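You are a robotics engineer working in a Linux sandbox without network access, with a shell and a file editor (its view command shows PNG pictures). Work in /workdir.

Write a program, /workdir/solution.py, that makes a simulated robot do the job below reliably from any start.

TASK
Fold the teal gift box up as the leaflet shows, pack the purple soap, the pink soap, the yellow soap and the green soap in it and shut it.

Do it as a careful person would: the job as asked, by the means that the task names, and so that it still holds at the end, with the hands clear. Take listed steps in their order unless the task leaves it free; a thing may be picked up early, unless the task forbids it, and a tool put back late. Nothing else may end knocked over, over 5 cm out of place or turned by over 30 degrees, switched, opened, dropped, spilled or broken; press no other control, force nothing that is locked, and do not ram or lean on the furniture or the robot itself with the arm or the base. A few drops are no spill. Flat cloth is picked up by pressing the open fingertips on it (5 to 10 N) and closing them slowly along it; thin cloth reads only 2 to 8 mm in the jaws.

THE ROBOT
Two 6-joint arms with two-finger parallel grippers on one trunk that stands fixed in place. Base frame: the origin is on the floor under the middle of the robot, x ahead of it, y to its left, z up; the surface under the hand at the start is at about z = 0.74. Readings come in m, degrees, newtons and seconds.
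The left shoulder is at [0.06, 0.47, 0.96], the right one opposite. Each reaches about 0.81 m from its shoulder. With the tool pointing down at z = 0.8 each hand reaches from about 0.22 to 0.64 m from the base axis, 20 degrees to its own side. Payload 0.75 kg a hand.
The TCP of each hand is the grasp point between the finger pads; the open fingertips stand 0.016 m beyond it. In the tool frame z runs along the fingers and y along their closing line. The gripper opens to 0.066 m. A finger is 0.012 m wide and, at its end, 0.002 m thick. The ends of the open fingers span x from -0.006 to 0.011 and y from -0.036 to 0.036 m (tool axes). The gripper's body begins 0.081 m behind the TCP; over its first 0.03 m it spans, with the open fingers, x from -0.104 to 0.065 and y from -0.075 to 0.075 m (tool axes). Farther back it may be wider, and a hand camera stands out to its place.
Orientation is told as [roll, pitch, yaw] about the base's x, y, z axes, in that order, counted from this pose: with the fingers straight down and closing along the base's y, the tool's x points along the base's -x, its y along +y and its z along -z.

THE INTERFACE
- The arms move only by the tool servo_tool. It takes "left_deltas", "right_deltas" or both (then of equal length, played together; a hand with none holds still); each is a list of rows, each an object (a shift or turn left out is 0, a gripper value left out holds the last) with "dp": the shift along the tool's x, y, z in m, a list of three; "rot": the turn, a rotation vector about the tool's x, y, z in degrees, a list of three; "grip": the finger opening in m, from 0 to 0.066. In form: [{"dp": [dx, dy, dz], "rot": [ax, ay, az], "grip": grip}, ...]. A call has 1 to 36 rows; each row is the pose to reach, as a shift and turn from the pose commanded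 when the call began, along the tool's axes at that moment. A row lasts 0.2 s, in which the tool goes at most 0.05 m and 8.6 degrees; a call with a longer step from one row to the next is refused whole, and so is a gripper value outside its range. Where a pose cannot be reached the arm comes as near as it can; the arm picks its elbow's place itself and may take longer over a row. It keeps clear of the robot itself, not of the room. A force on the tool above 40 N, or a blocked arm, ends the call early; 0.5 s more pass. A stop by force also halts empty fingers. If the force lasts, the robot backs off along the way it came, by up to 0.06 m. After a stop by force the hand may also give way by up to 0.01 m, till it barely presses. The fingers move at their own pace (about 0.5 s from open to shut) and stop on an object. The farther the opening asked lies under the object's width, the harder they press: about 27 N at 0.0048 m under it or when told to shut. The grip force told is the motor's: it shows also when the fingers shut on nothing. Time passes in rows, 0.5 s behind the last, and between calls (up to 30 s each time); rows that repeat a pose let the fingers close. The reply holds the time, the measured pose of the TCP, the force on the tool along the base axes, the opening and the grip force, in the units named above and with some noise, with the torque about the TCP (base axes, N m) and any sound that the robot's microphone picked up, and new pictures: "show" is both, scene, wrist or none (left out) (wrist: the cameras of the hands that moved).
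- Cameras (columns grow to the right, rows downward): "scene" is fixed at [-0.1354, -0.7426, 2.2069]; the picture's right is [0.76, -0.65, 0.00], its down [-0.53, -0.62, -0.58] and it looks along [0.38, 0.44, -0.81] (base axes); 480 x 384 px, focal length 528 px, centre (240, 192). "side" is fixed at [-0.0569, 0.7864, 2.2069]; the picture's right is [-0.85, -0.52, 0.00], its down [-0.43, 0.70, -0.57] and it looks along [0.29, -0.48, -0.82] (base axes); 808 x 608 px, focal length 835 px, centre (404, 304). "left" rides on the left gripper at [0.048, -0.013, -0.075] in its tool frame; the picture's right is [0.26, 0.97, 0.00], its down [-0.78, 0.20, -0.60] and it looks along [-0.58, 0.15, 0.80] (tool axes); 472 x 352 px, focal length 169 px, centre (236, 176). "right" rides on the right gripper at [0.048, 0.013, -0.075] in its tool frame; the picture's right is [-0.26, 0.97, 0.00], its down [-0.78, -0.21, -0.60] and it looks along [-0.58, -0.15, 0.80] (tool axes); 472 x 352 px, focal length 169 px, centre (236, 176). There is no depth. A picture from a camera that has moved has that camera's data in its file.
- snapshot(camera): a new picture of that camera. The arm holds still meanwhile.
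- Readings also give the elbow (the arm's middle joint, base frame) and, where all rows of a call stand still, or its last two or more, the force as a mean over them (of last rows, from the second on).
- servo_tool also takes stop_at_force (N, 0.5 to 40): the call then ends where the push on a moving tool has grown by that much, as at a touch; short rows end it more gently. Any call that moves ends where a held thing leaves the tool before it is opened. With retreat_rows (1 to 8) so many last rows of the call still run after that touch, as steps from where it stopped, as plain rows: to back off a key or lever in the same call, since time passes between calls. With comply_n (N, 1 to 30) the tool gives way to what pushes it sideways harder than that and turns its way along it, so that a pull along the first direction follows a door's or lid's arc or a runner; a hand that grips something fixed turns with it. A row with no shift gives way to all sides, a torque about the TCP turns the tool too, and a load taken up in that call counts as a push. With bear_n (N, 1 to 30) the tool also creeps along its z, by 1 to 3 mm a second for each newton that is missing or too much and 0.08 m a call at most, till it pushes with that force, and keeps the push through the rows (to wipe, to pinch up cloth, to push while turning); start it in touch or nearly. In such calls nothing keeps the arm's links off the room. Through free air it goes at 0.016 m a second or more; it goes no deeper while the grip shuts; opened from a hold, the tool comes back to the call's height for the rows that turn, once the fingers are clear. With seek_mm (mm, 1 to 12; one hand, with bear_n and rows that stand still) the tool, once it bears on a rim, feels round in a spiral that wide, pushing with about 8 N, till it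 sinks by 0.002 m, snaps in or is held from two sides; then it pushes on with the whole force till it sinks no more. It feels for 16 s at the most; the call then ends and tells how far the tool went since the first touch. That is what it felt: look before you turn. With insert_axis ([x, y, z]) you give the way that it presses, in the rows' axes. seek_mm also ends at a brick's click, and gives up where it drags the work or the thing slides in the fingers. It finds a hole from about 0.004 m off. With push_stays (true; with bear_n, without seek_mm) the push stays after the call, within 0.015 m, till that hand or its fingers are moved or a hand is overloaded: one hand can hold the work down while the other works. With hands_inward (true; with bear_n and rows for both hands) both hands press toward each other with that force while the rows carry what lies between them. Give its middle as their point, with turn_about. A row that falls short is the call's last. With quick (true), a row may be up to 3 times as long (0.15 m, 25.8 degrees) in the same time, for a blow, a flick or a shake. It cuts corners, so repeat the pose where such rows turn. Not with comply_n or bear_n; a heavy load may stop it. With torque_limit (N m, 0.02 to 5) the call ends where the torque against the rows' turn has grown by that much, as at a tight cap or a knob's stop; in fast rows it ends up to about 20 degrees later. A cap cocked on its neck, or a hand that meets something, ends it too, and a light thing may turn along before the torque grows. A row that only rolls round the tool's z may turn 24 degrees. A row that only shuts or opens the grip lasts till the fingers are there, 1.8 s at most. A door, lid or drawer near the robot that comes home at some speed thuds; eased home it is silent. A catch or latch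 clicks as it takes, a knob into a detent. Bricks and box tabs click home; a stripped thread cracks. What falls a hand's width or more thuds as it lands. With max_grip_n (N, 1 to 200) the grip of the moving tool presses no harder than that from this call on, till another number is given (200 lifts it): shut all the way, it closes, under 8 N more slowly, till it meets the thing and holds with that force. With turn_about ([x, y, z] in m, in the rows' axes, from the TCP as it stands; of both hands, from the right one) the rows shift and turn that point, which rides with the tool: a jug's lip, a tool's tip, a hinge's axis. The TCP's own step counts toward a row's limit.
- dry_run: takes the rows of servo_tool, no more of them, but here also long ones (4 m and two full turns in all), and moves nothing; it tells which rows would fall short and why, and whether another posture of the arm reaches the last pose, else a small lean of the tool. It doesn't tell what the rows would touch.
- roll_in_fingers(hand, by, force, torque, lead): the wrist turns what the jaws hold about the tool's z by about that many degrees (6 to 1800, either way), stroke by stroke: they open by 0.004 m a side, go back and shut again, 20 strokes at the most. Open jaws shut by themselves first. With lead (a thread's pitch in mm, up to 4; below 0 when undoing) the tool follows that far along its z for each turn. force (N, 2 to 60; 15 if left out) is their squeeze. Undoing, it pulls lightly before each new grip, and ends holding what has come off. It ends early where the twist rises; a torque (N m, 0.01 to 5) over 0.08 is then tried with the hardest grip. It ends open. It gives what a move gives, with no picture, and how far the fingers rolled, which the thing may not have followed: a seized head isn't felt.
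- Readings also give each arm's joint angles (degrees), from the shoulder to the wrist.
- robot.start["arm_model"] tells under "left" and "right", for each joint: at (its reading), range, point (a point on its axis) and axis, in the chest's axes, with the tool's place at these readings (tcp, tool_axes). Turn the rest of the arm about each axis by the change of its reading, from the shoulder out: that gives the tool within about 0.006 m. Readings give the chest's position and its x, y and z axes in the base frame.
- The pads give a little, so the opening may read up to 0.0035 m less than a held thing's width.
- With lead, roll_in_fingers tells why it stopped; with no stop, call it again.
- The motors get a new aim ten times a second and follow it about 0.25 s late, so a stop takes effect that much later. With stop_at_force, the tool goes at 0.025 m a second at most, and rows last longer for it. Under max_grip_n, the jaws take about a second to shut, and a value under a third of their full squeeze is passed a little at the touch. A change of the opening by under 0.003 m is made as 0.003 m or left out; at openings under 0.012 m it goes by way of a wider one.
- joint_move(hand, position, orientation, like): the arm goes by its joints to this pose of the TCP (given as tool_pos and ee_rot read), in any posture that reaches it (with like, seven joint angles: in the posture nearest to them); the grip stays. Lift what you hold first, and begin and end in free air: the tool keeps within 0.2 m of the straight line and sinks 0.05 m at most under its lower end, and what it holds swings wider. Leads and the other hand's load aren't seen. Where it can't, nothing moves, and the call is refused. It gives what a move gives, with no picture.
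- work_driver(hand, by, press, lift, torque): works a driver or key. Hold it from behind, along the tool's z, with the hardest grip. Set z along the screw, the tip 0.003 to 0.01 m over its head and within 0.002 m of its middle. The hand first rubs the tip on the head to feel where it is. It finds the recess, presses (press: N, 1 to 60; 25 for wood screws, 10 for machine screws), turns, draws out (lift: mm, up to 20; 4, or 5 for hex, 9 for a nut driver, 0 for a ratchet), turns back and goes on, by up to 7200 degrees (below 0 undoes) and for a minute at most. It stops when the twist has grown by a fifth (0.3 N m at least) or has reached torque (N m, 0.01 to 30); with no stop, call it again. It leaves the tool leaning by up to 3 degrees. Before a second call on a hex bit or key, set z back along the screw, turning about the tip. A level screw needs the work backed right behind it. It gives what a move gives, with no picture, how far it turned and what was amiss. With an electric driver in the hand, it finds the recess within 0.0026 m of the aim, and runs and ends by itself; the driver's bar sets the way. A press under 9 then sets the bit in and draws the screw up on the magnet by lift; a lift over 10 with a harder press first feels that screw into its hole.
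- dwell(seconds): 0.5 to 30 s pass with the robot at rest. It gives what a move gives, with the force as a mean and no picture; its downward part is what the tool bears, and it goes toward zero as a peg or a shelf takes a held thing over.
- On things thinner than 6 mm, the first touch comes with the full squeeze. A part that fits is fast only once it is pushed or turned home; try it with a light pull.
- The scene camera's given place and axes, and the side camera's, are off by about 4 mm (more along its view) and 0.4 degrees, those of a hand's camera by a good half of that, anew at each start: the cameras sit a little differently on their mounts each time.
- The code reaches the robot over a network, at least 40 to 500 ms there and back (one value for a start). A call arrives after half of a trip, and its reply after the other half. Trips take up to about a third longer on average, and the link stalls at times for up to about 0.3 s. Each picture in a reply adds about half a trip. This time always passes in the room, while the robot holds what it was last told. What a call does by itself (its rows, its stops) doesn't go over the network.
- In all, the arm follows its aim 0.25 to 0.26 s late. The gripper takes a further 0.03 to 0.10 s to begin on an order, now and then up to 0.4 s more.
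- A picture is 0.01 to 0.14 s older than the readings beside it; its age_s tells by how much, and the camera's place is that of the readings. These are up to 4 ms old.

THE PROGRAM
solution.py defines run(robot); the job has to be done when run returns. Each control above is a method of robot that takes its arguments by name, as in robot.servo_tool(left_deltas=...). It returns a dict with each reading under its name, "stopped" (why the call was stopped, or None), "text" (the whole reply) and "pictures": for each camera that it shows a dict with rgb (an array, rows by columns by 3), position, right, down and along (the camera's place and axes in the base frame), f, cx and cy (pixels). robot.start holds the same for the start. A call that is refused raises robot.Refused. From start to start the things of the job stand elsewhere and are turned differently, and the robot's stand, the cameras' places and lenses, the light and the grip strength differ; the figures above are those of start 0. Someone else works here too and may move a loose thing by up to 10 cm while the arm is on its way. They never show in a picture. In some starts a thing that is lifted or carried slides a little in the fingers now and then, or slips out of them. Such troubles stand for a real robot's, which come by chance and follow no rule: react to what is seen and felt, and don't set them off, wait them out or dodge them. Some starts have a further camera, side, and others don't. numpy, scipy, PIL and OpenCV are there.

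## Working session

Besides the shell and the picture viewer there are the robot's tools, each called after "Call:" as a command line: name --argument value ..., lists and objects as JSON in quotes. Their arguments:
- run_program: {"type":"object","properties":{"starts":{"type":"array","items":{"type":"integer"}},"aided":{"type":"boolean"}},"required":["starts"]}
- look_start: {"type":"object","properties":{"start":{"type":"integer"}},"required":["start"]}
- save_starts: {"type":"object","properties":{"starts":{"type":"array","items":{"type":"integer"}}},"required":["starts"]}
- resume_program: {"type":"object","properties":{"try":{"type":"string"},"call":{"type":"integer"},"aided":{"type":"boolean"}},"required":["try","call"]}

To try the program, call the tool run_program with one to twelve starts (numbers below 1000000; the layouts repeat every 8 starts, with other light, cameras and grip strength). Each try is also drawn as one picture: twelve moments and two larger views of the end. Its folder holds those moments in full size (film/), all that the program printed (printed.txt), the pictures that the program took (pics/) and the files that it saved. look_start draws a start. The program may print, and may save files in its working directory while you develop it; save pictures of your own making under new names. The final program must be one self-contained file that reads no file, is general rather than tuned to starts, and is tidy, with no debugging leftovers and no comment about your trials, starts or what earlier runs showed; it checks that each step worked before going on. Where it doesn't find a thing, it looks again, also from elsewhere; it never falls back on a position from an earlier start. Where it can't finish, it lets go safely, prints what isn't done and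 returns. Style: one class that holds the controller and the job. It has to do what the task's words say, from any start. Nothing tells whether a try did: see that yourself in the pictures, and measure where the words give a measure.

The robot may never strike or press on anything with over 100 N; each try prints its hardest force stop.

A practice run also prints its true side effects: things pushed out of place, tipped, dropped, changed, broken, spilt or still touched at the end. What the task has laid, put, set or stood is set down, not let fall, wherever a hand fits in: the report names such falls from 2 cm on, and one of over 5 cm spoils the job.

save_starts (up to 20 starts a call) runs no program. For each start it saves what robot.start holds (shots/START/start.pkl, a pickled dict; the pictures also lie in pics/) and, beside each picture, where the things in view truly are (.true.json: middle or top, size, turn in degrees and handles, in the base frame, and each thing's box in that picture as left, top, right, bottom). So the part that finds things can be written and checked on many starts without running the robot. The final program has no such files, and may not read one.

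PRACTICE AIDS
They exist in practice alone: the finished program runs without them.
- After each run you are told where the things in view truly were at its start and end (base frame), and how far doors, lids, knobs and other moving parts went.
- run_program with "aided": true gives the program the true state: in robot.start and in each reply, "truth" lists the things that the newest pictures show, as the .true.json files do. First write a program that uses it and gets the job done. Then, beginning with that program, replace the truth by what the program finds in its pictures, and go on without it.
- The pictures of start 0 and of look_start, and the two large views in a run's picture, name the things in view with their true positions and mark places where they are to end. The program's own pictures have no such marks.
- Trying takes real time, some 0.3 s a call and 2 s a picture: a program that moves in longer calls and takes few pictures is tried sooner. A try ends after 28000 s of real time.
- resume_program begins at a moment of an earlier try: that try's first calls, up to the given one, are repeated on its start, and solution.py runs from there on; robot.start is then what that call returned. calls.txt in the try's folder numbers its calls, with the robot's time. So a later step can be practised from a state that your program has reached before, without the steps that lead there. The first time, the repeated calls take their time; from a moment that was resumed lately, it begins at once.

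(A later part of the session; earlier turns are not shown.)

View /tmp/v.png

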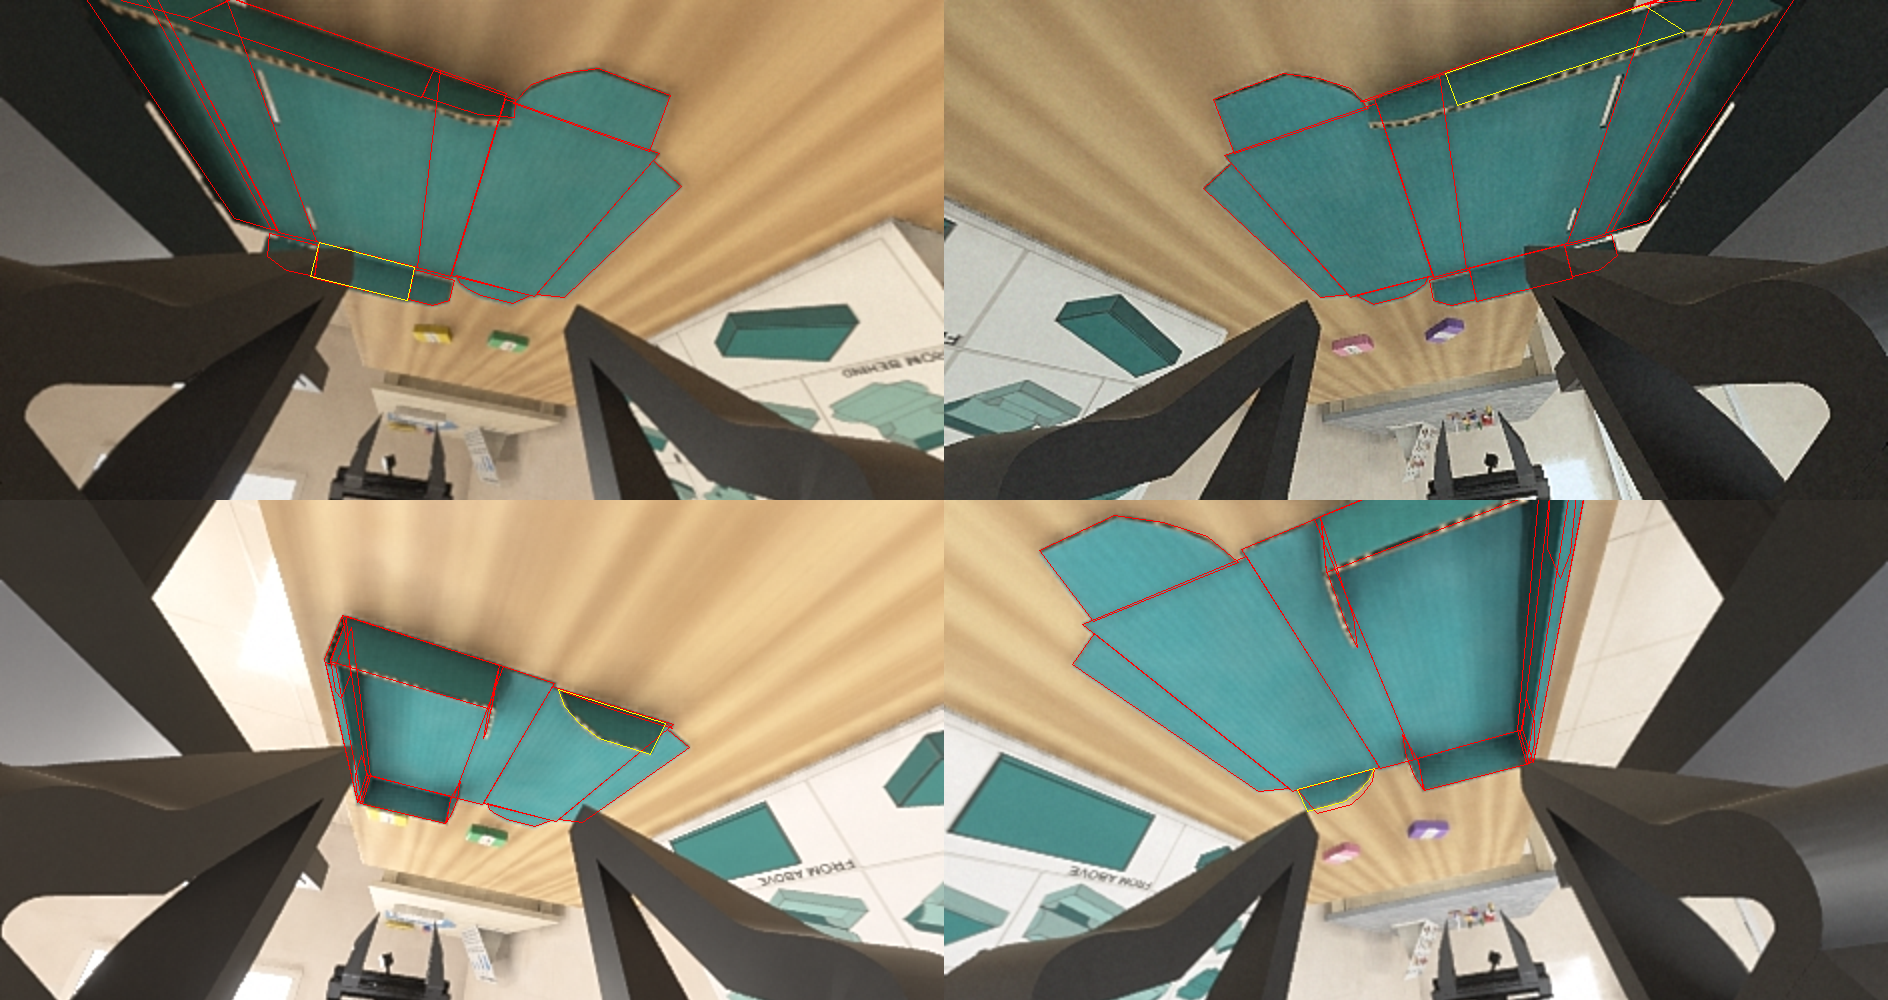

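```bash
cd /workdir; wc -l dev/p*.py; ls runs | tail -20
```

```text
  192 dev/p0_head.py
  346 dev/p1_arm.py
  400 dev/p2_cal.py
  500 dev/p4_fold.py
    2 dev/part.py
 1440 total
069_start1
070_start2
071_start6
072_start2
073_start7
074_start7
075_start7
076_start8
077_start8
078_start8
079_start8
080_start10
080_start11
080_start12
080_start13
080_start14
080_start15
080_start16
080_start9
081_start13
```

```bash
cd /workdir; cat dev/p0_head.py dev/p1_arm.py
```

```text
import re
from contextlib import suppress
from functools import partial

import cv2
import numpy as np
from scipy.ndimage import map_coordinates
from scipy.optimize import least_squares
from scipy.spatial.transform import Rotation

HANDS = ("left", "right")
SIGN = {"left": 1, "right": -1}
OTHER = {"left": "right", "right": "left"}
X, Y, Z = np.eye(3)
DOWN = np.diag([-1.0, 1.0, -1.0])  # tool axes at roll, pitch, yaw = 0
TIP = np.array([0.0015, 0.0, 0.016])  # middle of the fingertips, tool frame
OPEN = 0.066
CARD = 0.003
SOAP = np.array([0.062, 0.036, 0.018])
SOAP_HUES = {"purple": (240, 305), "pink": (315, 375), "yellow": (44, 75), "green": (100, 152)}
SLOTS = (0.073, 0.0245, -0.0245, -0.073)  # the soaps' places across the tray
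ANY = -90  # as a crease's least angle: any will do
NEAR_BODY = 0.24  # behind this x a hand may meet the robot's body
CLEAR = 0.21  # the folding needs the table free this far to both sides
STIFFNESS = np.array([0.75, 4.8, 5.0, 0.5, 0.9, 0.2])  # of the joints, N m per degree

# How far joint offsets (degrees), the box (m, degrees) and a single picture's camera (mm, degrees) may be off.
SURVEY_SPREAD = {"offset": [1, 1, 1, 3, 3, 3], "box": [0.01, 0.01, 0.003, 2], "camera": [1.2] * 3 + [0.25] * 3}
LOOK_SPREAD = {"offset": [0.2, 0.2, 0.2, 0.5, 0.5, 0.5], "box": [0.01, 0.01, 0.0002, 4], "camera": [0.3] * 3 + [0.1] * 3}

# Silhouette edges of the +y finger (tool frame, y counted from the jaw face).
FINGER_EDGES = np.array([
    [[-0.0012, 0.0001, 0.0160], [-0.0204, 0.0054, -0.0366]],
    [[-0.0018, 0.0002, 0.0150], [0.0040, 0.0001, 0.0165]],
    [[0.0074, 0.0034, 0.0186], [0.0174, 0.0222, -0.0284]],
    [[-0.0186, 0.0079, -0.0590], [-0.0186, 0.0079, -0.0694]]])

# Rolling the front wall: the far fingertip's x and z, the opening, the hand's lean back, its push ahead and down.
BEHIND_WALL = ((-0.145, 0.045, 0, 0), (-0.118, 0.055, 0, 8, 0.5), (-0.092, 0.074, 0.01, 10, 0.6),
               (-0.064, 0.081, 0.03, 12, 0.8), (-0.043, 0.078, 0.06, 15, 1.5, 0.5),
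               (-0.03, 0.067, 0.06, 22, 1.2, 1.5), (-0.022, 0.054, 0.045, 28, 1, 2))
BEHIND_CURL = ((-0.035, 0.03, OPEN, 6), (0.008, 0.037, OPEN, 6, 1.5), (0.002, 0.066, OPEN, 31, 1.5),
               (-0.022, 0.06, 0.04, 33, 1.5))
# The same, each after the angle by which the other hand leans its side out.
ROLL = ((8, -0.021, 0.052, 0.045, 28, 1, 2), (8, -0.019, 0.04, 0.044, 18, 1.2, 4), (7, -0.022, 0.028, 0.04, 8, 1, 5),
        (5.5, -0.03, 0.019, 0.031, 3, 1, 5), (3, -0.039, 0.015, 0.022, 0, 1, 5), (1.5, -0.047, 0.013, 0.013, 0, 1, 5))


def turn(axis, degrees):
    axis = np.asarray(axis, float)
    return Rotation.from_rotvec(np.radians(degrees) * axis / np.linalg.norm(axis)).as_matrix()


def from_vector(vector):
    return Rotation.from_rotvec(vector).as_matrix()


def to_vector(matrix):
    return Rotation.from_matrix(matrix).as_rotvec()


def mirrored(points):
    return [(x, -y) for x, y in points[::-1]]


def blank_panels():
    """The cut pattern in the box frame (x toward the lid, y to the left):
    name -> (parent, point on the crease, crease axis, outline)."""
    def whole(half):
        return half + mirrored(half)

    panels = {
        "base": (None, None, None, whole([(-0.0592, 0.1114), (0.0592, 0.1114)])),
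        "front": ("base", (-0.0592, 0), Y, whole([(-0.1002, 0.1114), (-0.0592, 0.1114)])),
        "top": ("front", (-0.1002, 0), Y, whole([(-0.1069, 0.109), (-0.1002, 0.109)])),
        "inner": ("top", (-0.1069, 0), Y, whole([(-0.145, 0.1067), (-0.1069, 0.109)])),
        "back": ("base", (0.0592, 0), -Y, whole([(0.0592, 0.1114), (0.1003, 0.1114)])),
        "lid": ("back", (0.1003, 0), -Y, whole([(0.1003, 0.108), (0.2087, 0.108)])),
        "tuck": ("lid", (0.2087, 0), -Y, whole([(0.2087, 0.1017), (0.2407, 0.091)]))}
    for hand, sign in SIGN.items():
        put = list if sign > 0 else mirrored
        side = hand + " side"
        ear = [(0.0557, 0.1145), (0.0557, 0.151), (0.086, 0.151), (0.106, 0.140), (0.106, 0.1145)]
        panels[side] = ("base", (0, sign * 0.1114), sign * X, put(
            [(-0.0557, 0.1114), (-0.0557, 0.1528), (0.0557, 0.1528), (0.0557, 0.1114)]))
        panels[hand + " front ear"] = (side, (-0.0557, 0), Y, put([(-x, y) for x, y in ear[::-1]]))
        panels[hand + " back ear"] = (side, (0.0557, 0), -Y, put(ear))
        panels[hand + " wing"] = ("lid", (0, sign * 0.107), sign * X, put(
            [(0.106, 0.107), (0.1123, 0.121), (0.1267, 0.1317), (0.1443, 0.140),
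             (0.189, 0.140), (0.2017, 0.107)]))
    return panels


def blank_map():
    """Each panel's number, from 1, on a 1 mm grid about the box frame's origin."""
    grid = np.zeros((1000, 1000), np.uint8)
    for number, (*_, outline) in enumerate(PANELS.values(), 1):
        cv2.fillPoly(grid, [np.round((np.array(outline)[:, ::-1] + 0.5) * 16000).astype(np.int32)], number, shift=4)
    return grid


def blank_rims():
    """Points round every panel: the panel's index, the point and the outward normal."""
    rims = []
    for index, (*_, outline) in enumerate(PANELS.values()):
        for start, end in zip(np.array(outline), np.roll(outline, -1, 0)):
            length = np.linalg.norm(end - start)
            along = (end - start) / length
            for point in start + np.arange(0.003, length - 0.002, 0.004)[:, None] * along:
                on_tab = point[0] < -0.14 and 0.04 < abs(point[1]) < 0.082
                if not on_tab:
                    rims.append((index, [*point, 0], [-along[1], along[0], 0]))
    return [np.array(column) for column in zip(*rims)]


PANELS = blank_panels()
BLANK = blank_map()
RIMS = blank_rims()


def panel_poses(folds):
    """Rotation and shift of each panel in the box frame for these crease angles."""
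    poses = {}
    for name, (parent, point, axis, _) in PANELS.items():
        if parent is None:
            poses[name] = (np.eye(3), np.zeros(3))
            continue
        rotation = turn(axis, folds.get(name, 0.0))
        pivot = np.array([*point, CARD / 2])
        outer, shift = poses[parent]
        poses[name] = (outer @ rotation, outer @ (pivot - rotation @ pivot) + shift)
    return poses


def placed_panels(box, folds):
    """Rotations and shifts of all panels in the base frame."""
    rotations, shifts = (np.array(column) for column in zip(*panel_poses(folds).values()))
    axes = turn(Z, box[3])
    return axes @ rotations, shifts @ axes.T + box[:3]


def rays_through(view, pixels):
    return np.concatenate([(pixels - view["centre"]) / view["f"], np.ones_like(pixels[..., :1])], -1) @ view["axes"]


def covered(view, pixels, panels):
    """Which of these pixels show the card."""
    rotations, shifts = panels
    eyes = np.einsum("pij,pi->pj", rotations, view["position"] - shifts)[:, None]
    ways = rays_through(view, pixels) @ rotations
    reach = (CARD / 2 - eyes[..., 2]) / (ways[..., 2] + 1e-12)
    cells = np.clip((eyes[..., :2] + reach[..., None] * ways[..., :2]) * 1000 + 500.5, 0, 999).astype(int)
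    return ((BLANK[cells[..., 0], cells[..., 1]] == np.arange(1, len(shifts) + 1)[:, None]) & (reach > 0)).any(0)


def project(view, points):
    local = (points - view["position"]) @ view["axes"].T
    depth = np.maximum(local[..., 2:], 1e-3)
    return view["centre"] + view["f"] * local[..., :2] / depth


def on_level(view, pixels, height):
    rays = rays_through(view, pixels)
    return view["position"] + rays * (height - view["position"][2]) / np.minimum(rays[..., 2:], -1e-3)


def profiles(image, pixels, normals, offsets):
    """The image sampled along a short line through each pixel."""
    at = pixels[:, None] + offsets[None, :, None] * normals[:, None] - 0.5
    return map_coordinates(image, [at[..., 1], at[..., 0]], order=1, cval=np.nan)


def peaks(score, offsets):
    """Height and sub-sample place of each row's highest peak."""
    rows = np.arange(len(score))
    best = score.argmax(1)
    inner = np.clip(best, 2, score.shape[1] - 3)
    height = score[rows, best] * (best == inner)
    near = np.arange(-2, 3)
    weight = np.maximum(score[rows[:, None], inner[:, None] + near] - 0.6 * height[:, None], 1e-9)
    return height, (weight * offsets[inner[:, None] + near]).sum(1) / weight.sum(1)


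def soften(residual, scale):
    """Residuals whose squares give a Cauchy loss."""
    return np.sign(residual) * scale * np.sqrt(np.log1p((residual / scale) ** 2))


class Trouble(Exception):
    """A step of the job did not work."""


class BoxPacker:
    def __init__(self, robot):
        self.robot = robot
        self.reading = robot.start
        self.chain = {hand: self.load_chain(robot.start["arm_model"][hand]) for hand in HANDS}
        self.offset = {hand: np.zeros(6) for hand in HANDS}  # true minus read joint angles
        self.calibrated = dict(self.offset)  # the offsets as the survey found them
        self.mount = {hand: np.zeros(6) for hand in HANDS}  # hand camera's error on its mount
        self.grip = {hand: robot.start[hand + "_gripper_width"] for hand in HANDS}
        self.aim, self.command, self.heading, self.goal = {}, {}, {}, {}
        self.adrift = set()  # the hands whose commanded pose is known only roughly
        self.lag_data = {hand: [] for hand in HANDS}
        self.lag = {hand: self.fit_lag(hand) for hand in HANDS}
        for hand in HANDS:
            self.command[hand] = self.read_pose(hand)
            self.resync(hand)
        self.box = np.array([0, 0, 0.74, 0.0])  # x, y, z of the floor panel's middle, and its yaw
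        self.folds = dict.fromkeys(PANELS, 0.0)  # the creases' angles
        self.edge = None  # x of the table's front edge
        self.soaps = {}  # x, y, z, yaw where each was last seen
        self.packed = {}  # the slot of each soap that is in the box
        self.carrier = None  # the hand that holds a soap

    # ---- arm kinematics ----

    def load_chain(self, model):
        used = [0, 1, 3, 4, 5, 6]
        chest = np.array(self.reading["chest position"])
        axis = np.array(model["axis"])[used]
        return {"at": np.array(model["at"])[used], "range": np.array(model["range"])[used],
                "point": np.array(model["point"])[used] + chest,
                "axis": axis / np.linalg.norm(axis, axis=1)[:, None],
                "tcp": np.array(model["tcp"]) + chest,
                "tool": Rotation.from_matrix(np.array(model["tool_axes"]).T).as_matrix()}

    def links(self, hand, joints):
        """TCP, tool axes, and a point and the axis of each joint."""
        chain = self.chain[hand]
        turns = from_vector(chain["axis"] * np.radians(joints - chain["at"])[:, None])
        rotation, shift, points, axes = np.eye(3), np.zeros(3), [], []
        for point, axis, local in zip(chain["point"], chain["axis"], turns):
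            points.append(rotation @ point + shift)
            axes.append(rotation @ axis)
            shift = rotation @ (point - local @ point) + shift
            rotation = rotation @ local
        return rotation @ chain["tcp"] + shift, rotation @ chain["tool"], np.array(points), np.array(axes)

    def solve_joints(self, hand, position, rotation, seed):
        """Joint angles near the seed for a TCP pose, and whether the arm can take them."""
        joints = np.array(seed, float)
        for _ in range(60):
            at, tool, points, axes = self.links(hand, joints)
            error = np.r_[position - at, to_vector(rotation @ tool.T)]
            if np.abs(error).max() < 1e-5:
                break
            jacobian = np.vstack([np.cross(axes, at - points).T, axes.T])
            step = np.degrees(np.linalg.solve(jacobian.T @ jacobian + 1e-6 * np.eye(6), jacobian.T @ error))
            joints += step * min(1.0, 15.0 / np.abs(step).max())
        low, high = self.chain[hand]["range"].T
        inside = np.all(joints > low + 3) and np.all(joints < high - 3) and joints[2] > 20
        return joints, bool(inside and np.abs(error).max() < 1e-3)

    def read_pose(self, hand):
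        rotation = Rotation.from_euler("xyz", self.reading[hand + "_ee_rot"], degrees=True).as_matrix()
        return np.array(self.reading[hand + "_tool_pos"]), rotation @ DOWN

    def read_joints(self, hand):
        coarse = np.array(self.reading[hand + "_joint angles"])[[0, 1, 3, 4, 5, 6]]
        return self.solve_joints(hand, *self.read_pose(hand), coarse)[0]

    def true_pose(self, hand, joints=None):
        joints = self.read_joints(hand) if joints is None else joints
        return self.links(hand, joints + self.offset[hand])[:2]

    # ---- soft joints: sag and friction are learned and fed forward ----

    def lag_terms(self, hand, joints, heading):
        """Per joint: its gravity load, the way it last moved, and a constant."""
        at, tool, points, axes = self.links(hand, joints)
        masses = [(1, 0.8, 0.3 * points[1] + 0.7 * points[2]), (2, 0.32, 0.4 * points[2] + 0.6 * points[3]),
                  (3, 0.41, 0.3 * points[3] + 0.7 * points[4]), (4, 0.12, 0.5 * (points[4] + points[5])),
                  (5, 0.75, at + tool @ [-0.012, 0, -0.105])]
        load = np.zeros(6)
        for last, mass, centre in masses:
            arm = np.cross(centre - points[:last + 1], -9.81 * mass * Z)
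            load[:last + 1] += (arm * axes[:last + 1]).sum(1)
        return np.stack([load, -heading, np.ones(6)], 1)

    def fit_lag(self, hand):
        prior = np.array([[0, 0.1, 0], [0.14, 0.75, 0], [0.11, 0.4, 0], [0, 0.15, 0], [0, 0.15, 0], [0, 0.15, 0]])
        spread = np.array([[0.01, 0.1, 0.2], [0.05, 0.3, 0.5], [0.05, 0.2, 0.3],
                           [0.2, 0.1, 0.2], [0.2, 0.1, 0.2], [0.01, 0.1, 0.2]])
        fitted = []
        for j in range(6):
            rows = [terms[j] / 0.15 for terms, _ in self.lag_data[hand][-25:]]
            values = [lag[j] / 0.15 for _, lag in self.lag_data[hand][-25:]]
            rows += list(np.diag(1 / spread[j]))
            values += list(prior[j] / spread[j])
            fitted.append(np.linalg.lstsq(np.array(rows), np.array(values), rcond=None)[0])
        return np.array(fitted)

    def resync(self, hand):
        """Go on from the measured pose."""
        self.aim[hand], self.heading[hand] = self.read_joints(hand), np.zeros(6)
        self.rebase(hand)

    def command_for(self, hand, joints, give=0.0):
        """The pose to command so that the joints come to these angles."""
        lag = (self.lag_terms(hand, joints, self.heading[hand]) * self.lag[hand]).sum(1)
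        return self.links(hand, joints + give - lag)[:2]

    def call(self, control, **arguments):
        try:
            reply = getattr(self.robot, control)(**arguments)
        except self.robot.Refused as refusal:
            for hand in HANDS:
                self.resync(hand)
            raise Trouble("the robot refused a move: %s" % refusal) from refusal
        if control not in ("snapshot", "dry_run"):
            self.reading = reply
        return reply

    def rows(self, hand, poses):
        origin, axes = self.command[hand]
        return [{"dp": (axes.T @ (position - origin)).tolist(), "rot": np.degrees(to_vector(axes.T @ rotation)).tolist(),
                 "grip": float(np.clip(grip, 0, OPEN))} for position, rotation, grip in poses]

    def clear_of_body(self, hand, poses):
        """The poses, moved ahead as far as the arm needs to keep off the robot's body."""
        for _ in range(4):
            if min(position[0] for position, _, _ in poses) > NEAR_BODY:
                break
            text = self.call("dry_run", **{hand + "_deltas": self.rows(hand, poses)})["text"]
            short = re.search(r"robot's body; short by ([\d.]+) m", text)
            if not short:
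                break
            poses = [(position + min(float(short.group(1)) + 0.001, 0.004) * X, *rest) for position, *rest in poses]
        return poses

    def play(self, tracks, hold=1, show="none", free=False, **options):
        """Run both hands' lists of (read joint angles, grip, the joints' give), one row each."""
        commands = {}
        for hand, track in tracks.items():
            commands[hand] = []
            for joints, grip, give in track:
                self.heading[hand] = np.clip(self.heading[hand] + (joints - self.aim[hand]) / 0.08, -1, 1)
                self.aim[hand], self.grip[hand] = joints, grip
                commands[hand].append((*self.command_for(hand, joints, give), grip))
            commands[hand] += commands[hand][-1:] * hold
        count, first = len(next(iter(commands.values()))), 0
        while first < count:
            parts = {hand: self.clear_of_body(hand, poses[first:first + 36]) for hand, poses in commands.items()}
            rows = {hand + "_deltas": self.rows(hand, poses) for hand, poses in parts.items()}
            reply = self.call("servo_tool", show=show if first + 36 >= count else "none", **rows, **options)
            if not reply["stopped"] and "out of reach" not in reply["text"]:
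                first += 36
                self.command.update({hand: poses[-1][:2] for hand, poses in parts.items()})
                continue
            for hand in HANDS if reply["stopped"] else list(commands):
                commands.setdefault(hand, [(*self.command[hand], self.grip[hand])] * count)
                self.command[hand] = self.read_pose(hand)
                self.adrift.add(hand)
            if "left the tool" not in str(reply["stopped"]):
                for hand in commands:
                    self.resync(hand)
                raise Trouble("the arm was " + (reply["stopped"] or "led out of reach"))
            first = min(first + int(re.search(r"row (\d+)", reply["stopped"]).group(1)), count - 1)
        if free:
            for hand in tracks:
                self.learn_lag(hand)
        return reply

    def learn_lag(self, hand):
        """Learn from a hand at rest in free air how it trails its command; after a stop, where that command is."""
        joints = self.read_joints(hand)
        lag = joints - self.solve_joints(hand, *self.command[hand], joints)[0]
        if hand in self.adrift:
            self.command[hand] = self.command_for(hand, joints)
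            self.adrift.remove(hand)
        elif np.abs(lag).max() < 4:
            self.lag_data[hand].append((self.lag_terms(hand, joints, self.heading[hand]), lag))
            self.lag[hand] = self.fit_lag(hand)

    def give(self, hand, joints, force):
        """By how much the joints give when the fingertips push with this force."""
        at, tool, points, axes = self.links(hand, joints)
        return np.cross(axes, at + tool @ TIP - points) @ force / STIFFNESS

    def tilt_and_roll(self, hand, start, goal):
        """The turn between two goals as a tilt and a roll, taken the way round that the wrist allows."""
        change = start[1].T @ goal[1]
        axis = np.cross(Z, change[:, 2])
        tilt = axis * np.arccos(np.clip(change[2, 2], -1, 1)) / (np.linalg.norm(axis) + 1e-12)
        roll = to_vector(from_vector(-tilt) @ change)[2]
        if abs(roll) > 1:
            joints = self.solve_joints(hand, goal[0], start[1] @ from_vector(tilt), start[4])[0]
            sense = np.sign(self.links(hand, joints)[3][5] @ goal[1][:, 2])
            if abs(joints[5] + sense * np.degrees(roll)) > 180:
                roll -= np.sign(roll) * 2 * np.pi
        return tilt, roll * Z

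    def follow(self, paths, step=0.025, swing=5.5, **options):
        """Lead the hands in step through lists of goals (true TCP position, rotation, grip, push)."""
        length = max(len(path) for path in paths.values())
        last = {hand: self.goal[hand] for hand in paths}
        tracks = {hand: [] for hand in paths}
        for index in range(length):
            goals = {hand: path[min(index, len(path) - 1)] for hand, path in paths.items()}
            tips = {hand: (last[hand][0] + last[hand][1] @ TIP, goals[hand][0] + goals[hand][1] @ TIP) for hand in paths}
            turns = {hand: self.tilt_and_roll(hand, last[hand], goals[hand]) for hand in paths}
            count = 1 + int(max(max(np.linalg.norm(tips[hand][1] - tips[hand][0]) / step,
                                    np.degrees(np.linalg.norm(sum(turns[hand]))) / swing,
                                    np.linalg.norm(goals[hand][3] - last[hand][3]) / 2.1) for hand in paths))
            for hand, (position, rotation, grip, push) in goals.items():
                _, from_rotation, from_grip, from_push, joints = last[hand]
                grip = from_grip if grip is None else grip
                for part in np.arange(1, count + 1) / count:
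                    axes = from_rotation @ from_vector(turns[hand][0] * part) @ from_vector(turns[hand][1] * part)
                    tip = tips[hand][0] + (tips[hand][1] - tips[hand][0]) * part
                    joints, possible = self.solve_joints(hand, tip - axes @ TIP, axes, joints)
                    if not possible:
                        raise Trouble("the %s hand cannot reach %s" % (hand, np.round(position, 3)))
                    give = self.give(hand, joints, from_push + (push - from_push) * part)
                    tracks[hand].append((joints - self.offset[hand], from_grip + (grip - from_grip) * part, give))
                last[hand] = (position, rotation, grip, push, joints)
        self.goal.update(last)
        return self.play(tracks, **options)

    def steer(self, paths, limit, **options):
        """Follow the paths goal by goal, and push up to limit harder where a soft waist joint gave way."""
        extra = {hand: np.zeros(3) for hand in paths}
        for goals in zip(*paths.values()):
            self.follow({hand: [(*goal[:3], goal[3] + extra[hand])] for hand, goal in zip(paths, goals)}, **options)
            for hand in paths:
                at, tool, points, axes = self.links(hand, self.aim[hand])
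                lever = np.cross(axes[0], at + tool @ TIP - points[0])
                force = extra[hand] + (self.aim[hand] - self.read_joints(hand))[0] * STIFFNESS[0] * lever / (lever @ lever)
                extra[hand] = force * min(1.0, limit / (np.linalg.norm(force) + 1e-9))
            self.report("steer")

    def rebase(self, hand):
        """Take the joints' present aim as the goal to go on from."""
        joints = self.aim[hand] + self.offset[hand]
        self.goal[hand] = (*self.links(hand, joints)[:2], self.grip[hand], np.zeros(3), joints)

    # ---- poses in the box frame, given for the left hand and mirrored for the right ----

    def box_frame(self, frame=None):
        frame = self.box if frame is None else frame
        return turn(Z, frame[3]), frame[:3]

    def pose(self, hand, tip, yaw=-90.0, lean=0.0, toward=90.0, grip=None, finger=0, push=(0, 0, 0), frame=None):
        """The goal that puts the fingertips' middle (or finger +1 or -1) at tip. The tool
        is turned by yaw, then its wrist leans by lean toward that compass direction."""
        mirror = np.diag([1.0, SIGN[hand], 1.0])
        rotation = turn(turn(Z, toward) @ Y, lean) @ turn(Z, yaw) @ DOWN
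        width = self.grip[hand] if grip is None else grip
        position = np.asarray(tip, float) - rotation @ (TIP + finger * width / 2 * Y)
        axes, origin = self.box_frame(frame)
        return origin + axes @ mirror @ position, axes @ mirror @ rotation @ mirror, grip, axes @ mirror @ push

    def tip(self, hand, finger=0):
        """Where the fingertips are now, in that hand's (mirrored) box frame."""
        position, rotation = self.true_pose(hand)
        width = self.reading[hand + "_gripper_width"]
        point = position + rotation @ (TIP + SIGN[hand] * finger * width / 2 * Y)
        axes, origin = self.box_frame()
        return axes.T @ (point - origin) * [1, SIGN[hand], 1]

    def headroom(self):
        """A height over the table that clears the box."""
        rotations, shifts = placed_panels(np.zeros(4), self.folds)
        return max(((rotations[RIMS[0], 2] * RIMS[1]).sum(1) + shifts[RIMS[0], 2]).max() + 0.028, 0.07)

    def raised(self, goal, height=None):
        """The goal without push, lifted till both open fingertips are that high over the table."""
        position, rotation, grip = goal[:3]
        lowest = (position + rotation @ TIP)[2] - abs(rotation[2, 1]) * OPEN / 2 - self.box[2]
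        height = self.headroom() if height is None else height
        return position + max(height - lowest, 0) * Z, rotation, grip, np.zeros(3)

    def travel(self, goals, height=None, **options):
        """Bring the hands to these goals by way of that height."""
        paths = {hand: [self.raised(self.goal[hand], height), self.raised(goal, height), goal]
                 for hand, goal in goals.items()}
        return self.follow(paths, free=True, **options)

    def both(self, goals, **options):
        """Lead both hands through the goals that a function gives for a hand."""
        return self.follow({hand: goals(hand) for hand in HANDS}, **options)

    def wait(self, seconds):
        self.call("dwell", seconds=seconds)

    def width(self, hand):
        return self.reading[hand + "_gripper_width"]

    def grasp(self, hands, force, least, most):
        """Shut the fingers with that force on something whose thickness lies between least and most."""
        self.follow({hand: [(*self.goal[hand][:2], 0.0, self.goal[hand][3])] for hand in hands}, hold=5, max_grip_n=force)
        self.check_grip(hands, least, most)

    def check_grip(self, hands, least, most):
        for hand in hands:
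            if not least < self.width(hand) < most:
                raise Trouble("the %s hand holds %.1f mm" % (hand, 1000 * self.width(hand)))

    def release(self, hands, width):
        self.follow({hand: [(*self.goal[hand][:2], width, np.zeros(3))] for hand in hands}, hold=2)

    def let_go(self, hand, height=None):
        self.follow({hand: [self.raised(self.goal[hand], -1), self.raised(self.goal[hand], height)]})

    def back_off(self):
        """Set down what is carried, ease off, open the fingers and draw both hands back the way that they point."""
        def draw(hand, shift, grip=None, **options):
            position, rotation = self.true_pose(hand)
            with suppress(Trouble):
                self.follow({hand: [(position + shift, rotation, grip, np.zeros(3))]}, step=0.01, **options)
        if self.carrier and self.width(self.carrier) > 0.012:
            draw(self.carrier, (0.008 - self.tip(self.carrier)[2]) * Z, stop_at_force=12)
        self.carrier = None
        for hand in HANDS:
            draw(hand, 0.0, min(self.width(hand) + 0.025, OPEN), hold=2)
        for hand in HANDS:
            draw(hand, -0.04 * self.goal[hand][1][:, 2])

    def reaches(self, hand, goal):
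        return self.solve_joints(hand, goal[0], goal[1], self.goal[hand][4])[1]

    def table(self):
        """The robot's own frame, at the table's height."""
        return self.box * [0, 0, 1, 0]

    def over_box(self, hand):
        """The pose from which the hand's camera sees the whole box."""
        return self.pose(hand, (0.38, 0.165, 0.17), -90, 35, grip=OPEN, frame=self.table())

    def over_side(self, hand):
        """The pose from which the hand's camera sees its side of the table."""
        return self.pose(hand, (0.42, 0.33, 0.19), -90, 15, grip=OPEN, frame=self.table())

    def rise_to(self, pose, hands=HANDS):
        """Lift the hands over everything and take them to that pose."""
        self.follow({hand: [self.raised(self.goal[hand], -1), self.raised(self.goal[hand], self.headroom() + 0.03), pose(hand)]
                     for hand in hands}, hold=2, free=True)
```

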